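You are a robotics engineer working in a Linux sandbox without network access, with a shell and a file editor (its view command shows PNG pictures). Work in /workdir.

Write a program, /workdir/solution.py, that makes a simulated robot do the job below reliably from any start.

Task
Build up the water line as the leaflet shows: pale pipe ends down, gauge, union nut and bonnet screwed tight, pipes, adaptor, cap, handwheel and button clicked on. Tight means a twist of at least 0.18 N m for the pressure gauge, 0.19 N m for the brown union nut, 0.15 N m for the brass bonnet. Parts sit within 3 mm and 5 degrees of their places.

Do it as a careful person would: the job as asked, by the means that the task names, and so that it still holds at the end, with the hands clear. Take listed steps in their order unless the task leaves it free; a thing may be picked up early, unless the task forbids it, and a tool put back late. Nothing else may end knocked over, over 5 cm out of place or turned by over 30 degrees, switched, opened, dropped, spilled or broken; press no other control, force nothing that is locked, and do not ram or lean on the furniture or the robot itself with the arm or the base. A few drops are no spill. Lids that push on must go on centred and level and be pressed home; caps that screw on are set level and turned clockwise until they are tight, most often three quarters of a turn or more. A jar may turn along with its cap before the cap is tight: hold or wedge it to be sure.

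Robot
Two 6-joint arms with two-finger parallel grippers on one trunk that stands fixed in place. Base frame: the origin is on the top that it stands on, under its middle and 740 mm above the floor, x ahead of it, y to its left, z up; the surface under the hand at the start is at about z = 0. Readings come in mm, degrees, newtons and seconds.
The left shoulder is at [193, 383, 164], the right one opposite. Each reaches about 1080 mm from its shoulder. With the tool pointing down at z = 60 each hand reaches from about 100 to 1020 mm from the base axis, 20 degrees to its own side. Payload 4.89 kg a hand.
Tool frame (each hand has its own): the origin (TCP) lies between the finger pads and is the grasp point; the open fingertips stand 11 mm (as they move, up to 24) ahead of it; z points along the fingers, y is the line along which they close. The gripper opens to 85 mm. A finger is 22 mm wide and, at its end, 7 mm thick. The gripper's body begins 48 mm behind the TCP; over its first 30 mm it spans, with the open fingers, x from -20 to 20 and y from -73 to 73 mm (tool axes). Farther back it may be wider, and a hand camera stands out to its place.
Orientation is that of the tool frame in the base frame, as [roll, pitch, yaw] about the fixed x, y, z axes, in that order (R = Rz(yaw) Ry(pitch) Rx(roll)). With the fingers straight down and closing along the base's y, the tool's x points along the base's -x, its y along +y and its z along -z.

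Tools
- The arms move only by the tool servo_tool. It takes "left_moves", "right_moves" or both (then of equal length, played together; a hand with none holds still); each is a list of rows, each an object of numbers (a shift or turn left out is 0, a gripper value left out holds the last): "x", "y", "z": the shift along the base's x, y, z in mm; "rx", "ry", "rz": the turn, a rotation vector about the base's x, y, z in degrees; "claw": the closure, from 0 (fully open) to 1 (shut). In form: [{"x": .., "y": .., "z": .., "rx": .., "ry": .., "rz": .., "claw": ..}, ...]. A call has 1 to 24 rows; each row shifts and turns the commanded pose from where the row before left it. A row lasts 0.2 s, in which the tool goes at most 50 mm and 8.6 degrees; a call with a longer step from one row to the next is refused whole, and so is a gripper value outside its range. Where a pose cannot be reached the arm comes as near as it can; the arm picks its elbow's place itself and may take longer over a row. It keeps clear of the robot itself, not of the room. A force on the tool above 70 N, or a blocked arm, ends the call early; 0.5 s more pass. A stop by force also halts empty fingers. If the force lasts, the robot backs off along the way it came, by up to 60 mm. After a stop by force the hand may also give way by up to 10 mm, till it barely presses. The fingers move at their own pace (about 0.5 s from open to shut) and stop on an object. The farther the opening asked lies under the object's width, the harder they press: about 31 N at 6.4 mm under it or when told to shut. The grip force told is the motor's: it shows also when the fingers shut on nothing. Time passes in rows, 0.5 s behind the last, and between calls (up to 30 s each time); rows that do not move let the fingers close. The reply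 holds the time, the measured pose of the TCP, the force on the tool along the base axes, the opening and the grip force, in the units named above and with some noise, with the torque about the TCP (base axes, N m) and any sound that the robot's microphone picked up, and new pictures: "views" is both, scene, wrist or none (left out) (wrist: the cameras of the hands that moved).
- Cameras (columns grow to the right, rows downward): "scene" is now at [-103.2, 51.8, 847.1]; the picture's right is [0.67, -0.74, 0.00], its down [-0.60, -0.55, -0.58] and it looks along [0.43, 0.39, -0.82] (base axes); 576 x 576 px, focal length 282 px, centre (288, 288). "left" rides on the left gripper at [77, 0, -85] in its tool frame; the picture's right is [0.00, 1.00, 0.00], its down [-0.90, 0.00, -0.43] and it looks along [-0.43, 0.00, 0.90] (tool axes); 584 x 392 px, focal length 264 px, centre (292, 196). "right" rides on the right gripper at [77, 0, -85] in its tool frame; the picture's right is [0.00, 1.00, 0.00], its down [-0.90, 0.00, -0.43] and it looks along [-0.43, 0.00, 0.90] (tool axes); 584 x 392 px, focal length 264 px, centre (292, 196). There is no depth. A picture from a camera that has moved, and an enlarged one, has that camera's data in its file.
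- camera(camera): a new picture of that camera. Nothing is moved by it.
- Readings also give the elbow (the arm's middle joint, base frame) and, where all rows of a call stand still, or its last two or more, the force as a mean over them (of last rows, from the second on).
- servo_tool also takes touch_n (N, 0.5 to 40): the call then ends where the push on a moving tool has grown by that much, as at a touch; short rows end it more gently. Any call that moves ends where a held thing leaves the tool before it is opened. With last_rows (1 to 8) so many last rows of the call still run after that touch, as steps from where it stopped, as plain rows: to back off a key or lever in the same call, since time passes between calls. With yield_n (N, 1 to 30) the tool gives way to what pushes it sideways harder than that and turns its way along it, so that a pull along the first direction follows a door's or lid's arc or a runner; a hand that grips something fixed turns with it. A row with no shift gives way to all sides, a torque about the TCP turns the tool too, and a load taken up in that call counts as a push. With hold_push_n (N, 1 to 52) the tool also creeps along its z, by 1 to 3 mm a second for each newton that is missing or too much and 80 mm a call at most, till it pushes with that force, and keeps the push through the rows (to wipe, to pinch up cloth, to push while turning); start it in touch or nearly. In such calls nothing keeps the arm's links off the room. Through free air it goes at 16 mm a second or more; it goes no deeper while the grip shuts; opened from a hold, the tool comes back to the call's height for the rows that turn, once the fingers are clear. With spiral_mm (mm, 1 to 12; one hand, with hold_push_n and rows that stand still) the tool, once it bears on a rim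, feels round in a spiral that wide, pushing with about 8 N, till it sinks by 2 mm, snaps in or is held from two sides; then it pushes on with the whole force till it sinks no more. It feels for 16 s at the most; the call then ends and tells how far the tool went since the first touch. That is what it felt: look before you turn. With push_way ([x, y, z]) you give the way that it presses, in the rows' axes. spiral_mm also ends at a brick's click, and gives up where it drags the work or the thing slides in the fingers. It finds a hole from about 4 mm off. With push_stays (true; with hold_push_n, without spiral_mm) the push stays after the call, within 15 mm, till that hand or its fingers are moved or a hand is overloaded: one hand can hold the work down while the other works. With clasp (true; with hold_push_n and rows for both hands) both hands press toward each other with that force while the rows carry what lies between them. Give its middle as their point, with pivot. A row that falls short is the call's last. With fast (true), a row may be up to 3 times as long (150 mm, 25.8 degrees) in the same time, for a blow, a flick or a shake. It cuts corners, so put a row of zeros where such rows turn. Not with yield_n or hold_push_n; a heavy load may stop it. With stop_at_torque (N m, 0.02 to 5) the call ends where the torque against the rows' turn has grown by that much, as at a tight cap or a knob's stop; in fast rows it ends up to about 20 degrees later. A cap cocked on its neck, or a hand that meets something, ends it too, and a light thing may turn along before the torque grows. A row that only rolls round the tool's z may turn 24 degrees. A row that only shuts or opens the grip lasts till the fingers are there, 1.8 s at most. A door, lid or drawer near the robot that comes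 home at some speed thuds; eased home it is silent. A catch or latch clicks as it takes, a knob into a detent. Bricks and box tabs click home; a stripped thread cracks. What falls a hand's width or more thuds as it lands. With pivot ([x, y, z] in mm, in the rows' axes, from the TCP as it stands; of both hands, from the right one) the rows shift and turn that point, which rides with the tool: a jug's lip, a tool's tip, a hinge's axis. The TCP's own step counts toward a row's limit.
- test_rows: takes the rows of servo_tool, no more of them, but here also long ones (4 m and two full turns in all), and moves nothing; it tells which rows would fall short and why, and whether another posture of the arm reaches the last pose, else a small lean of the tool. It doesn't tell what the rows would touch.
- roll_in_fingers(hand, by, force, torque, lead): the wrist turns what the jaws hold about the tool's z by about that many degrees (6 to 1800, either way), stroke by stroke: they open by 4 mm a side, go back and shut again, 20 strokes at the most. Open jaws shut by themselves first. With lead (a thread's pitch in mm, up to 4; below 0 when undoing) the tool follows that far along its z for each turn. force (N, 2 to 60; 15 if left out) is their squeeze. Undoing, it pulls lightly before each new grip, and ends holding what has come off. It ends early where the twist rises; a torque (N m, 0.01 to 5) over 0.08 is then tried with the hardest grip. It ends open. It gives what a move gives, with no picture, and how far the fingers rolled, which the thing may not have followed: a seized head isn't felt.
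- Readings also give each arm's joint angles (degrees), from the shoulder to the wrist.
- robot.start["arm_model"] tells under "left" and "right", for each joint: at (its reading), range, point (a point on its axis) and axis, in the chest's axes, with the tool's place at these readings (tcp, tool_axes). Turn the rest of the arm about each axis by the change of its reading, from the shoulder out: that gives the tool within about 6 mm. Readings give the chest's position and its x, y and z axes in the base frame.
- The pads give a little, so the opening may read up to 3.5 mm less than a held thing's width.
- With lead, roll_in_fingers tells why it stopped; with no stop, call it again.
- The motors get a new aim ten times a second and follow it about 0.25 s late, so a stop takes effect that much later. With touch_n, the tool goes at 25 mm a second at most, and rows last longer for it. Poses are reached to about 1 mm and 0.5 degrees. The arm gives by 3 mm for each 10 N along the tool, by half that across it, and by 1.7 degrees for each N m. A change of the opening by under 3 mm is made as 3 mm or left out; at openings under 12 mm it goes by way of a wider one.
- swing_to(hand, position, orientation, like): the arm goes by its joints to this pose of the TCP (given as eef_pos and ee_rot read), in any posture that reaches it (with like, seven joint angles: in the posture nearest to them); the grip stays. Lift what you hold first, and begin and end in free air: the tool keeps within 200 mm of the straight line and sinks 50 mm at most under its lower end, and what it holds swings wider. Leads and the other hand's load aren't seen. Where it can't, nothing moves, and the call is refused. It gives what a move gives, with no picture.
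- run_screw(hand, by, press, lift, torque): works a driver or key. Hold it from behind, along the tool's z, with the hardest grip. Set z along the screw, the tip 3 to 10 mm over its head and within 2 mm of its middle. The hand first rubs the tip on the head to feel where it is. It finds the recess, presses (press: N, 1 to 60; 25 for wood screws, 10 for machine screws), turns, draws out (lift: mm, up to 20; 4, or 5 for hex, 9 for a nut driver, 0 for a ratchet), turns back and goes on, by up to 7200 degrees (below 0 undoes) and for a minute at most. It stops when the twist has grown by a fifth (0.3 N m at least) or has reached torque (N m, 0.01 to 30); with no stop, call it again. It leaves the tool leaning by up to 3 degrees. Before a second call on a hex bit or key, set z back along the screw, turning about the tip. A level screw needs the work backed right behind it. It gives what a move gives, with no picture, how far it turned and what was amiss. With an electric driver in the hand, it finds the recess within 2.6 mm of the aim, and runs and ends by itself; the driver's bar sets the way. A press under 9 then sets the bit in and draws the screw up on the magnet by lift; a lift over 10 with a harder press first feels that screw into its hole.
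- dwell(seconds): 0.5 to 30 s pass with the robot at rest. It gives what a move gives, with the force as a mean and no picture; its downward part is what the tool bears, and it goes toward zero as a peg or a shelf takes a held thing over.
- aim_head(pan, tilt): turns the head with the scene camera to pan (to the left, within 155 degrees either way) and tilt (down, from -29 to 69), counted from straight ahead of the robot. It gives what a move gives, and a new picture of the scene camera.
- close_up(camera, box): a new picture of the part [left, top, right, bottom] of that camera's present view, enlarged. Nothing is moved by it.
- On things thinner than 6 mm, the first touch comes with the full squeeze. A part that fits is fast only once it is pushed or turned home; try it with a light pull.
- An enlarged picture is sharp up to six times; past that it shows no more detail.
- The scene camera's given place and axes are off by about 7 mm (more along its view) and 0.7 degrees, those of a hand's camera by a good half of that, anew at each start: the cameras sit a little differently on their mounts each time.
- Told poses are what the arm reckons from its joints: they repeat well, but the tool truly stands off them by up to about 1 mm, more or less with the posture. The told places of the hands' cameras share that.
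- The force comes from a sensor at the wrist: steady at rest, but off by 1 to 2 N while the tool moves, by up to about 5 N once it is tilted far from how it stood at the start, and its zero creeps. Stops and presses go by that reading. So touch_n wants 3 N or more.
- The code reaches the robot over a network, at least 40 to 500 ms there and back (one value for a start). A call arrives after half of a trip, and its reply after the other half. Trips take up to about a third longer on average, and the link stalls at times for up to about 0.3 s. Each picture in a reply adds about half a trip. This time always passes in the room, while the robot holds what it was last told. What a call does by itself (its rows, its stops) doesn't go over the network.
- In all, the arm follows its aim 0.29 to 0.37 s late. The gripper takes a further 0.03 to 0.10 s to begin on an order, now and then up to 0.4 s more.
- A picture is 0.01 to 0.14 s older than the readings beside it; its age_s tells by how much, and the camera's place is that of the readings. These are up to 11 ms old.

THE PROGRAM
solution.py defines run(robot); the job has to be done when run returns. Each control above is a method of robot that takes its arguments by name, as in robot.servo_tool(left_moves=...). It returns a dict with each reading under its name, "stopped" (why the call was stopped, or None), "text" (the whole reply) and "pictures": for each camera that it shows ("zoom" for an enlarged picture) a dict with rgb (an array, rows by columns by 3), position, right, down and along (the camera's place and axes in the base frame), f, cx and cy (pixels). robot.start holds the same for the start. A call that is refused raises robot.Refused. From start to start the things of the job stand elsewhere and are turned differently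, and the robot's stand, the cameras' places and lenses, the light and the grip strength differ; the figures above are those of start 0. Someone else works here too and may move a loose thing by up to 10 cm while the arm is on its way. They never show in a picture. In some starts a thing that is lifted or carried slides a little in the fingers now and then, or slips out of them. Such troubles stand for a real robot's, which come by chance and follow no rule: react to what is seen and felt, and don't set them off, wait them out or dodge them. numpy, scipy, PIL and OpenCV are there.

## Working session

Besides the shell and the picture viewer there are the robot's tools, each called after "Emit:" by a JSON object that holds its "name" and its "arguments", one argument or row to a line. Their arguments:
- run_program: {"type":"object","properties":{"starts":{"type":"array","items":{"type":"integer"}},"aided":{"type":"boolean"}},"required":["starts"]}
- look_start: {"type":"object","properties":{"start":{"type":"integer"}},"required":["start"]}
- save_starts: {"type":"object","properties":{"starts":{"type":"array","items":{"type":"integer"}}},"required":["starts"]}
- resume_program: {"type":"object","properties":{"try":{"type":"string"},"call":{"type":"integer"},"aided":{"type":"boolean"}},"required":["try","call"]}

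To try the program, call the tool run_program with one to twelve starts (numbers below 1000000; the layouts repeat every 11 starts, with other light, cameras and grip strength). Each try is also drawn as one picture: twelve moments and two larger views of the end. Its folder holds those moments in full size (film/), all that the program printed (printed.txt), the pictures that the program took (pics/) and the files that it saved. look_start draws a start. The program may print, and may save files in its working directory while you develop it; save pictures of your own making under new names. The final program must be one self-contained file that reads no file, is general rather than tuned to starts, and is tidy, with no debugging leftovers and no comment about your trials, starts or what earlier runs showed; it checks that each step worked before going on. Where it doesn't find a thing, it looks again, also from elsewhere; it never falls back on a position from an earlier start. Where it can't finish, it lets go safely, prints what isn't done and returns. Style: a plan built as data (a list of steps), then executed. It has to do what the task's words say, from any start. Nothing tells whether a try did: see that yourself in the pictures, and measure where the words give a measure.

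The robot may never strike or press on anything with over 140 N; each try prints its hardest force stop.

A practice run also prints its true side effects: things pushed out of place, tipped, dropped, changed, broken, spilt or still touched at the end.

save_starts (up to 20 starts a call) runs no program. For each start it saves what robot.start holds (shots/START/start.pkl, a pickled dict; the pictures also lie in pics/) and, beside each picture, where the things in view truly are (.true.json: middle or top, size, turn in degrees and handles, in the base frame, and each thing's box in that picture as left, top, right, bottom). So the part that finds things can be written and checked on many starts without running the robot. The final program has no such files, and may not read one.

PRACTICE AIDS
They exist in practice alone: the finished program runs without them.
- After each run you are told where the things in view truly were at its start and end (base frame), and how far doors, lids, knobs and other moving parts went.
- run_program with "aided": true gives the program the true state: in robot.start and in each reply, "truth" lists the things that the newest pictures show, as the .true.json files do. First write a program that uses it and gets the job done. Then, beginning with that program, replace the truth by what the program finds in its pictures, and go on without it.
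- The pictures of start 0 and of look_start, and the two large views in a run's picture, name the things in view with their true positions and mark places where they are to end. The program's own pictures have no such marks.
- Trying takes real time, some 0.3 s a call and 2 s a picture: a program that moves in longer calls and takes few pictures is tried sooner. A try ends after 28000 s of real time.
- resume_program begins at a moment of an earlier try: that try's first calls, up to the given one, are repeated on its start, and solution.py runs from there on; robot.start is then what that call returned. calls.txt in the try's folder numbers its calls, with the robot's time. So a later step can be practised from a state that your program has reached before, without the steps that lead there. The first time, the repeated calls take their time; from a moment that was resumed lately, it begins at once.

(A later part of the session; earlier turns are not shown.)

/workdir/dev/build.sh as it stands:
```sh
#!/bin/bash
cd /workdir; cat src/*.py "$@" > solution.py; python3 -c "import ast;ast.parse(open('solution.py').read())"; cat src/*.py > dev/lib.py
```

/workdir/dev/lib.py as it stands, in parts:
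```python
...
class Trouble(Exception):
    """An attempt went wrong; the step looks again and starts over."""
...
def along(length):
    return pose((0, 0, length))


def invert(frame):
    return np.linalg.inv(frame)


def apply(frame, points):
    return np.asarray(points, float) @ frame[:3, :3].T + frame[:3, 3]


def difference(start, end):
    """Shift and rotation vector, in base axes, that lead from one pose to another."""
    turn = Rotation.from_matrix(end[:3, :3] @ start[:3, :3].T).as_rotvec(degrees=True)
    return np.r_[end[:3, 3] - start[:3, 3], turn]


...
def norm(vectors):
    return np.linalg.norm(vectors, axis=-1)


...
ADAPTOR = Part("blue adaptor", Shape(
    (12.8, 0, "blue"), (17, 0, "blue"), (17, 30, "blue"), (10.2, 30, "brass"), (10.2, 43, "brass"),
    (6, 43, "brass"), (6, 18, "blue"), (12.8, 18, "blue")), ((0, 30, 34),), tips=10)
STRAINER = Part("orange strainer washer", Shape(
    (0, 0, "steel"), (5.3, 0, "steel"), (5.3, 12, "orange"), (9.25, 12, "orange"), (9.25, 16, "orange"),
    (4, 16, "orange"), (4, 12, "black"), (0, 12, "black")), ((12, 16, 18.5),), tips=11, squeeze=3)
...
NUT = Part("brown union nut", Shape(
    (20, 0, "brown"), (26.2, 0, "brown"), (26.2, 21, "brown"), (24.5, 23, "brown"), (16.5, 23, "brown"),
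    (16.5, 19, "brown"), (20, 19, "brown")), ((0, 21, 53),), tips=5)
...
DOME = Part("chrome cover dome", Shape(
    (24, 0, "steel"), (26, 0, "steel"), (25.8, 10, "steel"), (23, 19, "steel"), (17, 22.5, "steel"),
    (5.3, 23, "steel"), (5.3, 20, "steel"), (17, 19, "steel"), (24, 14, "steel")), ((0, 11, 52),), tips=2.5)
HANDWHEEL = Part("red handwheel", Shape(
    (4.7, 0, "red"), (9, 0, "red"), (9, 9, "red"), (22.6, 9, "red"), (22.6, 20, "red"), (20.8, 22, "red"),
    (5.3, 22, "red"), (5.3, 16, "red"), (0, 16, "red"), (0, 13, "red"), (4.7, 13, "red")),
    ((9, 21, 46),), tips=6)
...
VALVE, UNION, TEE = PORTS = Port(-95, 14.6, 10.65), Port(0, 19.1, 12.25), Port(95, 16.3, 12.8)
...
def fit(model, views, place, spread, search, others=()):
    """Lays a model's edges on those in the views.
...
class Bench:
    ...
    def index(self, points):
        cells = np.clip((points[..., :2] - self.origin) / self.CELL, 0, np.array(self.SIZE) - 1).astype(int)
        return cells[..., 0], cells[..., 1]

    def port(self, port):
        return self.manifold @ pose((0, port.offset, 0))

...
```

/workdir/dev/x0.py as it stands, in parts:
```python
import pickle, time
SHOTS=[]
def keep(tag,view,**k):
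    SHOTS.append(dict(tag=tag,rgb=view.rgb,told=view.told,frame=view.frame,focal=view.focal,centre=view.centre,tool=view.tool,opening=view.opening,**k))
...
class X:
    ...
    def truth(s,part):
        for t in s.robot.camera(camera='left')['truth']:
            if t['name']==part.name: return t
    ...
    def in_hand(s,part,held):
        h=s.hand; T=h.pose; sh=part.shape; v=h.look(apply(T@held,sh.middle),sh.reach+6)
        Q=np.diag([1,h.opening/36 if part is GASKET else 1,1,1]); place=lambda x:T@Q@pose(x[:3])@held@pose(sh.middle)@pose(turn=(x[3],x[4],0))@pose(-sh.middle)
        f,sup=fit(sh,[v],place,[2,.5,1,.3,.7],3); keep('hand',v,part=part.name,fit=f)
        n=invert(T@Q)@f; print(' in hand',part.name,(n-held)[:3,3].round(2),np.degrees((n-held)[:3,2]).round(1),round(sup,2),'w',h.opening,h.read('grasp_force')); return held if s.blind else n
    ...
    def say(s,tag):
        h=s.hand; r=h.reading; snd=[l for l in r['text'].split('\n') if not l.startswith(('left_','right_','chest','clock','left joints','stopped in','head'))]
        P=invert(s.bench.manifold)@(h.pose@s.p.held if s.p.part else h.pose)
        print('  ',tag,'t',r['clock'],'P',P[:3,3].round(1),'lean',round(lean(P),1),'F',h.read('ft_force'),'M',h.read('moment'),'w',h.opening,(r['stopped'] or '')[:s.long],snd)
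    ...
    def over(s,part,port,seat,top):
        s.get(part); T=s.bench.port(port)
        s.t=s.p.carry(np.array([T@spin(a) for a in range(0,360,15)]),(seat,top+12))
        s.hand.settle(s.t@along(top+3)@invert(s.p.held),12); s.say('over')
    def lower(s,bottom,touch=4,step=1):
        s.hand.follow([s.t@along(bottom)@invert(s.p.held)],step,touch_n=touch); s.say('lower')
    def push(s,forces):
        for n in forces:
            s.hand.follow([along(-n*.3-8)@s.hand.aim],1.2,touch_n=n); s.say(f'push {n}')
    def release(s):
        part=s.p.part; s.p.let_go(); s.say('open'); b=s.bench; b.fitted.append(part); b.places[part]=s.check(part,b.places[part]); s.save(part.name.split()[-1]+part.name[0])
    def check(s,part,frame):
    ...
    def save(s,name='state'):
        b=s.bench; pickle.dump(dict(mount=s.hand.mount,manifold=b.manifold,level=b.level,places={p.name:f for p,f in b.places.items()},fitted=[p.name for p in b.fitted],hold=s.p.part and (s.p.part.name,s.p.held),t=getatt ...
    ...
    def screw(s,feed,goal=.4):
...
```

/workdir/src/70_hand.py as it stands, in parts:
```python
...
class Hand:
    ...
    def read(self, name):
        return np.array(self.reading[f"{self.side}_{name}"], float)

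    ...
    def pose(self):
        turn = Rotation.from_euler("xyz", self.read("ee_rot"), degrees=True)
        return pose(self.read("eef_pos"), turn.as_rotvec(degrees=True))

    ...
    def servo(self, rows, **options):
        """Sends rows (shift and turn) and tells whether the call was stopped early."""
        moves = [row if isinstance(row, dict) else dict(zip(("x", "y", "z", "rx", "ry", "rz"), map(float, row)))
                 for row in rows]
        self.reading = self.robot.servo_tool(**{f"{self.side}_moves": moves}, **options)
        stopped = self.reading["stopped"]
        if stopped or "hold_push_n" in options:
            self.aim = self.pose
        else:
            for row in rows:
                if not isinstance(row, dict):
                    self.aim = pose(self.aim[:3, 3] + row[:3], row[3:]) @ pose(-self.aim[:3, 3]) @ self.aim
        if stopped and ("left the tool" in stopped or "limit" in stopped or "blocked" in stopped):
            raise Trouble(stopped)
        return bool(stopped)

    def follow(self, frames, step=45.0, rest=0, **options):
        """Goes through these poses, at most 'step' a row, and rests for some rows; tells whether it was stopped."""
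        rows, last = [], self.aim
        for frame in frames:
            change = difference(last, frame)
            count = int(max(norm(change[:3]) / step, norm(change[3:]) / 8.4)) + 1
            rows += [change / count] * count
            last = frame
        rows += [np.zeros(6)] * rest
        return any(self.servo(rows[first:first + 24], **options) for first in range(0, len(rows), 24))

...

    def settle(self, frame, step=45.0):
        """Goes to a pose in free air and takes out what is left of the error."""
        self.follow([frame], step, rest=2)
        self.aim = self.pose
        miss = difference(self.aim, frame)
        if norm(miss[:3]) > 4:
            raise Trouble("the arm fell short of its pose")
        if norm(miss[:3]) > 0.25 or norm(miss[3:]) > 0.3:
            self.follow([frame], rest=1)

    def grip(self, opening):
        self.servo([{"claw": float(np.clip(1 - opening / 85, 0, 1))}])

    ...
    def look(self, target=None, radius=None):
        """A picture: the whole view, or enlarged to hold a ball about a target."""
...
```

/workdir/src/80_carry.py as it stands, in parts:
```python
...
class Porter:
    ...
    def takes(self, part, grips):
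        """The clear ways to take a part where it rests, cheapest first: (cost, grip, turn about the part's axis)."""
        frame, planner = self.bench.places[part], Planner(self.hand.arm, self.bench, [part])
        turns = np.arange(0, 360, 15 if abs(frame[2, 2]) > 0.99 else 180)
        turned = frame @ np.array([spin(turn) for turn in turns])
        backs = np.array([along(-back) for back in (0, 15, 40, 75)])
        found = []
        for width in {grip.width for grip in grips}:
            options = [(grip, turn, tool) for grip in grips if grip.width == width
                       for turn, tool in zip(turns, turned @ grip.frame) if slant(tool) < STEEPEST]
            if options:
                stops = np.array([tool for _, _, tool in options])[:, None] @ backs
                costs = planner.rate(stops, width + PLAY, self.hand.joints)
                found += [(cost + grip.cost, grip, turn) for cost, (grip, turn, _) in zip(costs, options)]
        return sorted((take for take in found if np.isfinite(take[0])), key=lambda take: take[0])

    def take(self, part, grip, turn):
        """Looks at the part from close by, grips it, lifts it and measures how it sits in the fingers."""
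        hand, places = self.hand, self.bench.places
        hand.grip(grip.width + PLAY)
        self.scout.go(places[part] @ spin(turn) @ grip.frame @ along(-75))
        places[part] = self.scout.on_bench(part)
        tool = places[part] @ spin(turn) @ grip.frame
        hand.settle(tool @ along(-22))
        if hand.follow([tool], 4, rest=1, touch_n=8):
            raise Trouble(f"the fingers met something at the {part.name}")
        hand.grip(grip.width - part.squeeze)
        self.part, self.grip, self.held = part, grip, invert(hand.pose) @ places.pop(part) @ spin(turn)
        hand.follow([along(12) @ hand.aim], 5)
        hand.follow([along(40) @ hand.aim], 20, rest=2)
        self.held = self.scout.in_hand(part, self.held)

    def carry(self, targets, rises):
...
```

Emit:
{"name": "resume_program", "arguments": {
  "try": "018_start5",
  "call": 427,
  "aided": true
}}

```text
start 5: the program crashed; ended at 662 s after 12 calls; force stops 1, the hardest at 70 N; side effects: none; picture: runs/019_start5/film.png
truly, at the start (base frame, mm): orange strainer washer middle [475.0, 490.0, 8.0], turned 168.0 degrees; black union gasket middle [403.0, 503.0, 6.0], turned -70.0 degrees; brown union tail middle [344.0, 634.0, 18.0], turned -17.0 degrees; brass jumper middle [407.0, 274.0, 15.0], turned 95.0 degrees; chrome cover dome middle [219.0, 141.0, 12.0], turned -123.0 degrees; long brown pipe middle [298.0, 744.0, 13.0], turned 79.0 degrees; blue adaptor middle [465.0, 640.0, 17.0], turned 85.0 degrees; brass bonnet middle [518.0, 125.0, 13.0], turned 47.0 degrees; brown union nut middle [263.0, 529.0, 12.0], turned 106.0 degrees; pressure gauge middle [152.0, 650.0, 23.0], turned -35.0 degrees; short brown pipe middle [467.0, 354.0, 13.0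], turned -153.0 degrees; red handwheel middle [271.0, 381.0, 11.0], turned -10.0 degrees; white test cap middle [232.0, 636.0, 13.0], turned -93.0 degrees; blue index button middle [293.0, 160.0, 7.0], turned -154.0 degrees; red cement tile middle [440.0, -5.0, 8.0], turned -85.0 degrees; blue cement tile middle [355.0, -5.0, 8.0], turned 94.0 degrees
truly, at the end (base frame, mm): orange strainer washer middle [475.0, 490.0, 8.0], turned 168.0 degrees; black union gasket middle [340.0, 424.0, 69.0], turned 0.0 degrees; brown union tail middle [340.0, 424.0, 87.0], turned -46.0 degrees; chrome cover dome middle [340.0, 330.0, 76.0], turned -135.0 degrees; long brown pipe middle [340.0, 520.0, 95.0], turned 152.0 degrees; blue adaptor middle [340.0, 520.0, 140.0], turned 100.0 degrees; brass bonnet middle [340.0, 330.0, 90.0], turned -119.0 degrees; brown union nut middle [329.0, 676.0, 12.0], turned 108.0 degrees; pressure gauge middle [152.0, 650.0, 23.0], turned -35.0 degrees; short brown pipe middle [467.0, 354.0, 13.0], turned -153.0 degrees; red handwheel middle [271.0, 381.0, 11.0], turned -10.0 degrees; white test cap middle [232.0, 636.0, 13.0], turned -93.0 degrees; orange socket tester middle [300.0, 825.0, 35.0], turned -90.0 degrees; white dimmer knob middle [230.0, 820.0, 8.0], turned -90.0 degrees; blue dimmer module middle [230.0, 890.0, 21.0], turned -85.0 degrees; white cover plate middle [385.0, 935.0, 6.0], turned -95.0 degrees
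force: 0.0
right_joint angles: [-23.3, -24.8, 0.0, 108.6, 83.9, 89.9, -23.3]
right_elbow: [-100.9, -343.2, 550.0]
left joints allow a turn about the tool's z of: [220.0, -120.0]
chest position: [0.2, 0.0, 164.0]
chest axes: [[1.0, 0.0001, 0.0], [-0.0001, 1.0, 0.0], [0.0, 0.0, 1.0]]
stops so far: 1, the hardest at 70 N
stopped in row 12 (left hand): the held thing left the tool; the commanded pose is now the measured one
TROUBLE stopped in row 12 (left hand): the held thing left the tool; the commanded pose is now the measured one
Traceback (most recent call last):
  File "solution.py", line 1167, in run
    s.over(NUT,UNION,60,105); s.lower(85,step=2); s.lower(55); s.save('nut_on')
    ~~~~~~^^^^^^^^^^^^^^^^^^
  File "solution.py", line 1114, in over
    s.get(part); T=s.bench.port(port)
    ~~~~~^^^^^^
  File "solution.py", line 1109, in get
    s.p.stand_up(part); f=s.bench.places[part]; s.say('stood'); print('  stood lean',round(lean(f),1),f[:3,3].round(1)); s.bench.places[part]=part.shape.resting(apply(f,part.shape.middle),np.degrees(np.arctan2(f[1,2],f[0,2])),part.shape.settles[int(lean(f))],s.bench.level)
    ~~~~~~~~~~~~^^^^^^
  File "solution.py", line 1004, in stand_up
    target = self.carry(targets, (1, 30))
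  File "solution.py", line 948, in carry
    self.scout.go(stops[costs.argmin(), -1], apply(self.held, self.part.shape.skin(6)))
    ~~~~~~~~~~~~~^^^^^^^^^^^^^^^^^^^^^^^^^^^^^^^^^^^^^^^^^^^^^^^^^^^^^^^^^^^^^^^^^^^^^^
  File "solution.py", line 1052, in go
    try: s.hand.travel(w,45 if load is None else 30)
         ~~~~~~~~~~~~~^^^^^^^^^^^^^^^^^^^^^^^^^^^^^^
  File "solution.py", line 858, in travel
    self.follow(kept + [frames[-1]], step, rest=2)
    ~~~~~~~~~~~^^^^^^^^^^^^^^^^^^^^^^^^^^^^^^^^^^^
  File "solution.py", line 848, in follow
    return any(self.servo(rows[first:first + 24], **options) for first in range(0, len(rows), 24))
  File "solution.py", line 848, in <genexpr>
    return any(self.servo(rows[first:first + 24], **options) for first in range(0, len(rows), 24))
               ~~~~~~~~~~^^^^^^^^^^^^^^^^^^^^^^^^^^^^^^^^^^^
  File "solution.py", line 836, in servo
    raise Trouble(stopped)
<run_path>.Trouble: stopped in row 12 (left hand): the held thing left the tool; the commanded pose is now the measured one
```

```bash
cd /workdir; cat runs/019_start5/log.txt | cut -c1-420
```

```text
643.7 1 [0, 0, 0, 0, 0, 0] 0.23529411764705888 {} -> [341.5, 275.7, 173.9] [-0.1, 0.4, -1.6] 64.5 [25.5, -9.3, 0.0, 127.0, 101.4, 121.2, 119.5] ['stops so far: 1, the hardest at 70 N']
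649.0 22 [-125.5, 299.3, -96.9, -58.0, -19.5, 74.4]  {} -> [215.3, 575.2, 77.5] [-0.7, -1.1, 1.8] 64.5 [-111.9, -17.8, 0.0, 147.9, 87.4, 73.7, 17.0] ['stops so far: 1, the hardest at 70 N']
651.1 4 [27.4, -25.8, -37.8, 0.1, 0.1, -0.3]  {} -> [243.0, 549.5, 39.4] [-1.0, -1.2, 1.6] 64.5 [-107.3, -14.9, 0.0, 154.3, 97.9, 70.9, 20.5] ['stops so far: 1, the hardest at 70 N']
652.3 2 [-0.3, -0.1, 0.3, 0.0, -0.2, 0.0]  {} -> [243.0, 549.5, 39.4] [-0.6, -1.3, 1.6] 64.5 [-107.3, -14.9, 0.0, 154.3, 97.9, 70.9, 20.5] ['stops so far: 1, the hardest at 70 N']
654.5 7 [11.0, -11.0, -15.6, 0.0, 0.0, -0.0]  {'touch_n': 8} -> [253.0, 538.1, 24.8] [-0.9, -1.0, 1.9] 64.5 [-105.5, -13.0, 0.0, 156.8, 102.8, 69.7, 21.9] ['stops so far: 1, the hardest at 70 N']
656.3 1 [0, 0, 0, 0, 0, 0] 1.0 {} -> [252.9, 538.3, 24.9] [-0.8, -1.2, 2.0] 54.0 [-105.6, -13.0, 0.0, 156.8, 102.8, 69.7, 21.8] ['stops so far: 1, the hardest at 70 N']
657.6 3 [0.0, 0.0, 12.0, 0.0, 0.0, 0.0]  {} -> [253.4, 537.9, 36.7] [-1.1, -1.1, 1.1] 54.0 [-105.6, -16.2, 0.0, 155.8, 98.6, 69.7, 21.8] ['stops so far: 1, the hardest at 70 N']
658.6 5 [0.0, 0.0, 40.0, 0.0, 0.0, 0.0]  {} -> [253.4, 537.9, 42.3] [-0.9, -1.1, 1.3] 54.0 [-105.6, -17.6, 0.0, 155.3, 96.7, 69.7, 21.8] ["left hand out of reach, approached as far as the arm can: row 1 (row 1: the arm would meet the robot's body; short by 7.0 mm and 0.0 degrees)", 'stops so far: 1, the hardest at 70 N']
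661.9 16 [135.6, 110.2, -23.3, 0.7, 0.5, 15.0]  {} -> [353.1, 675.8, 60.7] [-1.6, -1.1, 1.4] 0.0 [-87.8, 2.6, 0.0, 140.4, 118.4, 52.0, 53.7] ['stops so far: 1, the hardest at 70 N', 'stopped in row 12 (left hand): the held thing left the tool; the commanded pose is now the measured one']
```

```bash
cd /workdir
python3 - <<'EOF'
s=open('src/70_hand.py').read()
a=s.index("        stopped = self.reading[\"stopped\"]"); b=s.index("    def follow(")
s=s[:a]+'''        stopped, short = self.reading["stopped"] or "", "out of reach" in self.reading["text"]
        if stopped or short or "hold_push_n" in options:
            self.aim = self.pose
        else:
            for row in rows:
                if not isinstance(row, dict):
                    self.aim = pose(self.aim[:3, 3] + row[:3], row[3:]) @ pose(-self.aim[:3, 3]) @ self.aim
        if short or (stopped and "asked" not in stopped):
            raise Trouble(stopped or "the arm fell short of its way")
        return bool(stopped)

'''+s[b:]
a=s.index("    def settle("); b=s.index("    def grip(")
s=s[:a]+'''    def settle(self, frame, step=45.0):
        """Goes to a pose in free air; the next move starts from where the hand truly came to rest."""
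        self.follow([frame], step, rest=1)
        self.aim = self.pose
        if norm(difference(self.aim, frame)[:3]) > 4:
            raise Trouble("the arm fell short of its pose")

'''+s[b:]
open('src/70_hand.py','w').write(s)
s=open('src/80_carry.py').read()
s=s.replace('''        hand.follow([along(12) @ hand.aim], 5)
        hand.follow([along(40) @ hand.aim], 20, rest=2)
        self.held = self.scout.in_hand(part, self.held)
''','''        hand.settle(along(8) @ tool, 4)
''')
s=s.replace('''                stops = np.array([tool for _, _, tool in options])[:, None] @ backs
''','''                tools = np.array([tool for _, _, tool in options])[:, None]
                stops = np.concatenate([along(12) @ tools, tools @ backs], 1)
''')
open('src/80_carry.py','w').write(s)
s=open('dev/x0.py').read()
s=s.replace("(seat,top+12))","(seat,top+30))")
s=s.replace("        s.hand.settle(s.t@along(top+3)@invert(s.p.held),12); s.say('over')","""        h=s.hand; part=s.p.part
        below=[(p.shape,s.bench.places[p]) for p in s.bench.fitted if norm(s.bench.places[p][:2,3]-T[:2,3])<5]+[(port.shape,T)]
        sh,F=max(below,key=lambda b:b[1][2,3]+b[0].height); F=T@along(F[2,3]-T[2,3]); v=h.look(apply(F,[0,0,sh.height]),26)
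        f,sup=fit(sh,[v],lambda x:pose((x[0],x[1],0))@F,[2,2],3,[(part.shape,h.pose@s.p.held)]); d=f[:3,3]-F[:3,3]; print(' receiver',d.round(2),round(sup,2)); s.t=pose(d)@s.t
        keep('recv',v)
        h.settle(s.t@along(top+8)@invert(s.p.held),12); h.settle(s.t@along(top+2)@invert(s.p.held),2); s.say('over')""")
s=s.replace("s.say(f'push {n}')","s.say(f'push {n}')\n            if 'heard' in s.hand.reading['text']: break")
s=s.replace("b.places[part]=s.check(part,b.places[part]);","t=s.truth(part); b.places[part]=s.check(part,s.t@along(t['foot_top_z'][0]) if t else b.places[part]);")
s=s.replace("import pickle, time","import pickle, time\nnp.set_printoptions(suppress=True)")
open('dev/x0.py','w').write(s)
EOF
cat > dev/x1.py <<'EOF'
def run(robot):
    s=X(robot,'/workdir/runs/018_start5/domec.pkl'); h=s.hand; b=s.bench
    b.places[DOME]=b.port(VALVE)@along(64); b.places[ADAPTOR]=b.port(TEE)@along(119)
    try:
        s.over(NUT,UNION,60,105); s.lower(85,step=2); s.lower(55); s.save('nut_on'); s.screw(2); s.release()
        s.over(STRAINER,TEE,150,162); s.lower(147); s.release()
        s.over(HANDWHEEL,VALVE,104,119); s.lower(100); s.push([10,16,22]); s.release()
    finally: s.save()
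EOF
dev/build.sh dev/x0.py dev/x1.py
```

```text
(no output)
```

Emit:
{"name": "resume_program", "arguments": {
  "try": "018_start5",
  "call": 427,
  "aided": true
}}

```text
start 5: the program crashed; ended at 699 s after 34 calls; force stops 0; side effects: wl tail is still touched; wl nut is still touched; picture: runs/020_start5/film.png
truly, at the start (base frame, mm): orange strainer washer middle [475.0, 490.0, 8.0], turned 168.0 degrees; black union gasket middle [403.0, 503.0, 6.0], turned -70.0 degrees; brown union tail middle [344.0, 634.0, 18.0], turned -17.0 degrees; brass jumper middle [407.0, 274.0, 15.0], turned 95.0 degrees; chrome cover dome middle [219.0, 141.0, 12.0], turned -123.0 degrees; long brown pipe middle [298.0, 744.0, 13.0], turned 79.0 degrees; blue adaptor middle [465.0, 640.0, 17.0], turned 85.0 degrees; brass bonnet middle [518.0, 125.0, 13.0], turned 47.0 degrees; brown union nut middle [263.0, 529.0, 12.0], turned 106.0 degrees; pressure gauge middle [152.0, 650.0, 23.0], turned -35.0 degrees; short brown pipe middle [467.0, 354.0, 13.0], turned -153.0 degrees; red handwheel middle [271.0, 381.0, 11.0], turned -10.0 degrees; white test cap middle [232.0, 636.0, 13.0], turned -93.0 degrees; blue index button middle [293.0, 160.0, 7.0], turned -154.0 degrees; red cement tile middle [440.0, -5.0, 8.0], turned -85.0 degrees; blue cement tile middle [355.0, -5.0, 8.0], turned 94.0 degrees
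truly, at the end (base frame, mm): orange strainer washer middle [475.0, 490.0, 8.0], turned 168.0 degrees; black union gasket middle [342.0, 424.0, 76.0], turned 0.0 degrees; brown union tail middle [349.0, 424.0, 92.0], turned -50.0 degrees; chrome cover dome middle [340.0, 330.0, 76.0], turned -135.0 degrees; long brown pipe middle [340.0, 520.0, 95.0], turned 152.0 degrees; blue adaptor middle [340.0, 520.0, 140.0], turned 100.0 degrees; brass bonnet middle [340.0, 330.0, 90.0], turned -119.0 degrees; brown union nut middle [360.0, 422.0, 118.0], turned -57.0 degrees; pressure gauge middle [152.0, 650.0, 23.0], turned -35.0 degrees; short brown pipe middle [467.0, 354.0, 13.0], turned -153.0 degrees; red handwheel middle [271.0, 381.0, 11.0], turned -10.0 degrees; white test cap middle [232.0, 636.0, 13.0], turned -93.0 degrees; blue index button middle [293.0, 160.0, 7.0], turned -154.0 degrees; leaflet middle [617.0, 435.0, 133.0], turned -91.0 degrees; leaflet middle [614.0, -280.0, 133.0], turned -90.0 degrees; front edge trim middle [225.0, -300.0, 8.0], turned -90.0 degrees
 measured brown union nut [0.23 0.68 0.19] 0.52
 in hand brown union nut [ 1.55  0.89 -1.38] [-0.6 -0.1 -0.6] 0.84 w 54.0 40.5
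   stood t 667.3 P [-140.7  350.3   60.9] lean 136.3 F [-0.6 -0.8  1.6] M [0.31 0.05 0.06] w 64.8  ['stops so far: 1, the hardest at 70 N']
  stood lean 0.4 [220.4 731.7   2.7]
 measured brown union nut [ 0.02 -0.39  0.  ] 0.43
 in hand brown union nut [3.13 1.32 1.15] [-0.1 -0.   0. ] 0.41 w 52.5 41.0
 receiver [ 0.05 -1.08  0.  ] 0.67
   over t 687.6 P [  0.3  -0.4 106.7] lean 0.1 F [-0.2  0.3  0.2] M [-0.03 -0.03 -0.02] w 52.5  ['stops so far: 1, the hardest at 70 N']
   lower t 689.7 P [ 0.6 -0.7 97.2] lean 0.3 F [-0.1  0.2  0.7] M [-0.01 -0.01 -0.02] w 52.5 stopped in row 7 (left hand): the force on the tool changed  ['stops so far: 1, the hardest at 70 N']
   lower t 691.2 P [ 0.6 -0.7 97.2] lean 0.3 F [-0.1  0.   0.9] M [ 0.02 -0.03 -0.02] w 52.5 stopped in row 4 (left hand): the force on the tool changed  ['stops so far: 1, the hardest at 70 N']
range -180 150
   turn -90 t 693.2 P [ 0.1 -0.6 97.6] lean 0.6 F [-0.4  4.9  3.1] M [ 0.19 -0.02 -0.01] w 52.5  ['stops so far: 1, the hardest at 70 N']
      roll -72.7 (-60.0, [85.0, 110.0])
Traceback (most recent call last):
  File "solution.py", line 1171, in run
    s.over(NUT,UNION,60,105); s.lower(85,step=2); s.lower(55); s.save('nut_on'); s.screw(2); s.release()
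                                                                                 ~~~~~~~^^^
  File "solution.py", line 1162, in screw
    h.grip(w+10); s.turn(round((hi-at)/15)*15,say=False); at=hi; h.grip(0)
                                                                 ~~~~~~^^^
  File "solution.py", line 872, in grip
    self.servo([{"claw": float(np.clip(1 - opening / 85, 0, 1))}])
    ~~~~~~~~~~^^^^^^^^^^^^^^^^^^^^^^^^^^^^^^^^^^^^^^^^^^^^^^^^^^^^
  File "solution.py", line 836, in servo
    raise Trouble(stopped or "the arm fell short of its way")
<run_path>.Trouble: stopped in row 1 (left hand): the held thing left the tool; the commanded pose is now the measured one
```

```bash
cd /workdir; cat runs/020_start5/printed.txt | cut -c1-220 | head -80
```

```text
 measured brown union nut [0.23 0.68 0.19] 0.52
 in hand brown union nut [ 1.55  0.89 -1.38] [-0.6 -0.1 -0.6] 0.84 w 54.0 40.5
   stood t 667.3 P [-140.7  350.3   60.9] lean 136.3 F [-0.6 -0.8  1.6] M [0.31 0.05 0.06] w 64.8  ['stops so far: 1, the hardest at 70 N']
  stood lean 0.4 [220.4 731.7   2.7]
 measured brown union nut [ 0.02 -0.39  0.  ] 0.43
 in hand brown union nut [3.13 1.32 1.15] [-0.1 -0.   0. ] 0.41 w 52.5 41.0
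 receiver [ 0.05 -1.08  0.  ] 0.67
   over t 687.6 P [  0.3  -0.4 106.7] lean 0.1 F [-0.2  0.3  0.2] M [-0.03 -0.03 -0.02] w 52.5  ['stops so far: 1, the hardest at 70 N']
   lower t 689.7 P [ 0.6 -0.7 97.2] lean 0.3 F [-0.1  0.2  0.7] M [-0.01 -0.01 -0.02] w 52.5 stopped in row 7 (left hand): the force on the tool changed  ['stops so far: 1, the hardest at 70 N']
   lower t 691.2 P [ 0.6 -0.7 97.2] lean 0.3 F [-0.1  0.   0.9] M [ 0.02 -0.03 -0.02] w 52.5 stopped in row 4 (left hand): the force on the tool changed  ['stops so far: 1, the hardest at 70 N']
range -180 150
   turn -90 t 693.2 P [ 0.1 -0.6 97.6] lean 0.6 F [-0.4  4.9  3.1] M [ 0.19 -0.02 -0.01] w 52.5  ['stops so far: 1, the hardest at 70 N']
      roll -72.7 (-60.0, [85.0, 110.0])
Traceback (most recent call last):
  File "solution.py", line 1171, in run
    s.over(NUT,UNION,60,105); s.lower(85,step=2); s.lower(55); s.save('nut_on'); s.screw(2); s.release()
                                                                                 ~~~~~~~^^^
  File "solution.py", line 1162, in screw
    h.grip(w+10); s.turn(round((hi-at)/15)*15,say=False); at=hi; h.grip(0)
                                                                 ~~~~~~^^^
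  File "solution.py", line 872, in grip
    self.servo([{"claw": float(np.clip(1 - opening / 85, 0, 1))}])
    ~~~~~~~~~~^^^^^^^^^^^^^^^^^^^^^^^^^^^^^^^^^^^^^^^^^^^^^^^^^^^^
  File "solution.py", line 836, in servo
    raise Trouble(stopped or "the arm fell short of its way")
<run_path>.Trouble: stopped in row 1 (left hand): the held thing left the tool; the commanded pose is now the measured one
```

```bash
cd /workdir && ls -la . src dev && wc -l src/*.py dev/*.py
```

```text
.:
total 104
drwxr-xr-x  8 agent agent  4096 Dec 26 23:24 .
drwxr-xr-x 22 root  root   4096 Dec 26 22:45 ..
drwxr-xr-x  2 agent agent  4096 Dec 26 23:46 dev
-rw-r--r--  1 agent agent   662 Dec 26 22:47 lst.py
drwxr-xr-x  2 agent agent  4096 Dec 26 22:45 pics
drwxr-xr-x 21 agent agent  4096 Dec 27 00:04 runs
drwxr-xr-x 13 agent agent  4096 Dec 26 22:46 shots
-rw-r--r--  1 agent agent 61600 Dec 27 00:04 solution.py
drwxr-xr-x  2 agent agent  4096 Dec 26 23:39 src
drwxr-xr-x  3 agent agent  4096 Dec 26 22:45 start0

dev:
total 152
drwxr-xr-x 2 agent agent  4096 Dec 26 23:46 .
drwxr-xr-x 8 agent agent  4096 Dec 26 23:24 ..
-rwxr-xr-x 1 agent agent   147 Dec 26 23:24 build.sh
-rw-r--r-- 1 agent agent  1383 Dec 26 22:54 cal0.py
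-rw-r--r-- 1 agent agent   415 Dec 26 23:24 draw.py
-rw-r--r-- 1 agent agent   921 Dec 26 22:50 e1.py
-rw-r--r-- 1 agent agent  1839 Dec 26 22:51 e2.py
-rw-r--r-- 1 agent agent  2237 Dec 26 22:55 e3.py
-rw-r--r-- 1 agent agent  1031 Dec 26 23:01 e4.py
-rw-r--r-- 1 agent agent  2891 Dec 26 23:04 fitself.py
-rw-r--r-- 1 agent agent  2787 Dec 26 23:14 fitself2.py
-rw-r--r-- 1 agent agent  1486 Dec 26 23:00 grid.py
-rw-r--r-- 1 agent agent  3897 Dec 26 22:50 kin0.py
-rw-r--r-- 1 agent agent 49724 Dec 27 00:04 lib.py
-rw-r--r-- 1 agent agent   816 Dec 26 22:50 mont.py
-rw-r--r-- 1 agent agent   304 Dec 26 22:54 mount5.npy
-rw-r--r-- 1 agent agent  1066 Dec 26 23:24 shapes.py
-rw-r--r-- 1 agent agent   825 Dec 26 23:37 show.py
-rw-r--r-- 1 agent agent   278 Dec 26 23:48 t1.py
-rw-r--r-- 1 agent agent  1432 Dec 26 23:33 t2.py
-rw-r--r-- 1 agent agent   476 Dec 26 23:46 t3.py
-rw-r--r-- 1 agent agent  2244 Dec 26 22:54 v0.py
-rw-r--r-- 1 agent agent 11411 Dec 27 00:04 x0.py
-rw-r--r-- 1 agent agent   465 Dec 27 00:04 x1.py

src:
total 72
drwxr-xr-x 2 agent agent 4096 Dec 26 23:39 .
drwxr-xr-x 8 agent agent 4096 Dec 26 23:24 ..
-rw-r--r-- 1 agent agent 2575 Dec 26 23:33 10_head.py
-rw-r--r-- 1 agent agent 5762 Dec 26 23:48 20_shape.py
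-rw-r--r-- 1 agent agent 4763 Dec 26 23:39 30_data.py
-rw-r--r-- 1 agent agent 7187 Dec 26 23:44 40_arm.py
-rw-r--r-- 1 agent agent 7473 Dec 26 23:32 50_view.py
-rw-r--r-- 1 agent agent 8082 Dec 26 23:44 60_plan.py
-rw-r--r-- 1 agent agent 2929 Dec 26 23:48 65_grip.py
-rw-r--r-- 1 agent agent 4642 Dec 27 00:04 70_hand.py
-rw-r--r-- 1 agent agent 6311 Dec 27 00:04 80_carry.py
    94 src/10_head.py
   112 src/20_shape.py
    93 src/30_data.py
   126 src/40_arm.py
   149 src/50_view.py
   157 src/60_plan.py
    62 src/65_grip.py
   103 src/70_hand.py
   109 src/80_carry.py
    27 dev/cal0.py
    10 dev/draw.py
    19 dev/e1.py
    27 dev/e2.py
    30 dev/e3.py
    18 dev/e4.py
    44 dev/fitself.py
    31 dev/fitself2.py
    22 dev/grid.py
    73 dev/kin0.py
  1005 dev/lib.py
    12 dev/mont.py
    14 dev/shapes.py
    14 dev/show.py
     7 dev/t1.py
    25 dev/t2.py
    12 dev/t3.py
    38 dev/v0.py
   161 dev/x0.py
     8 dev/x1.py
  2602 total
```

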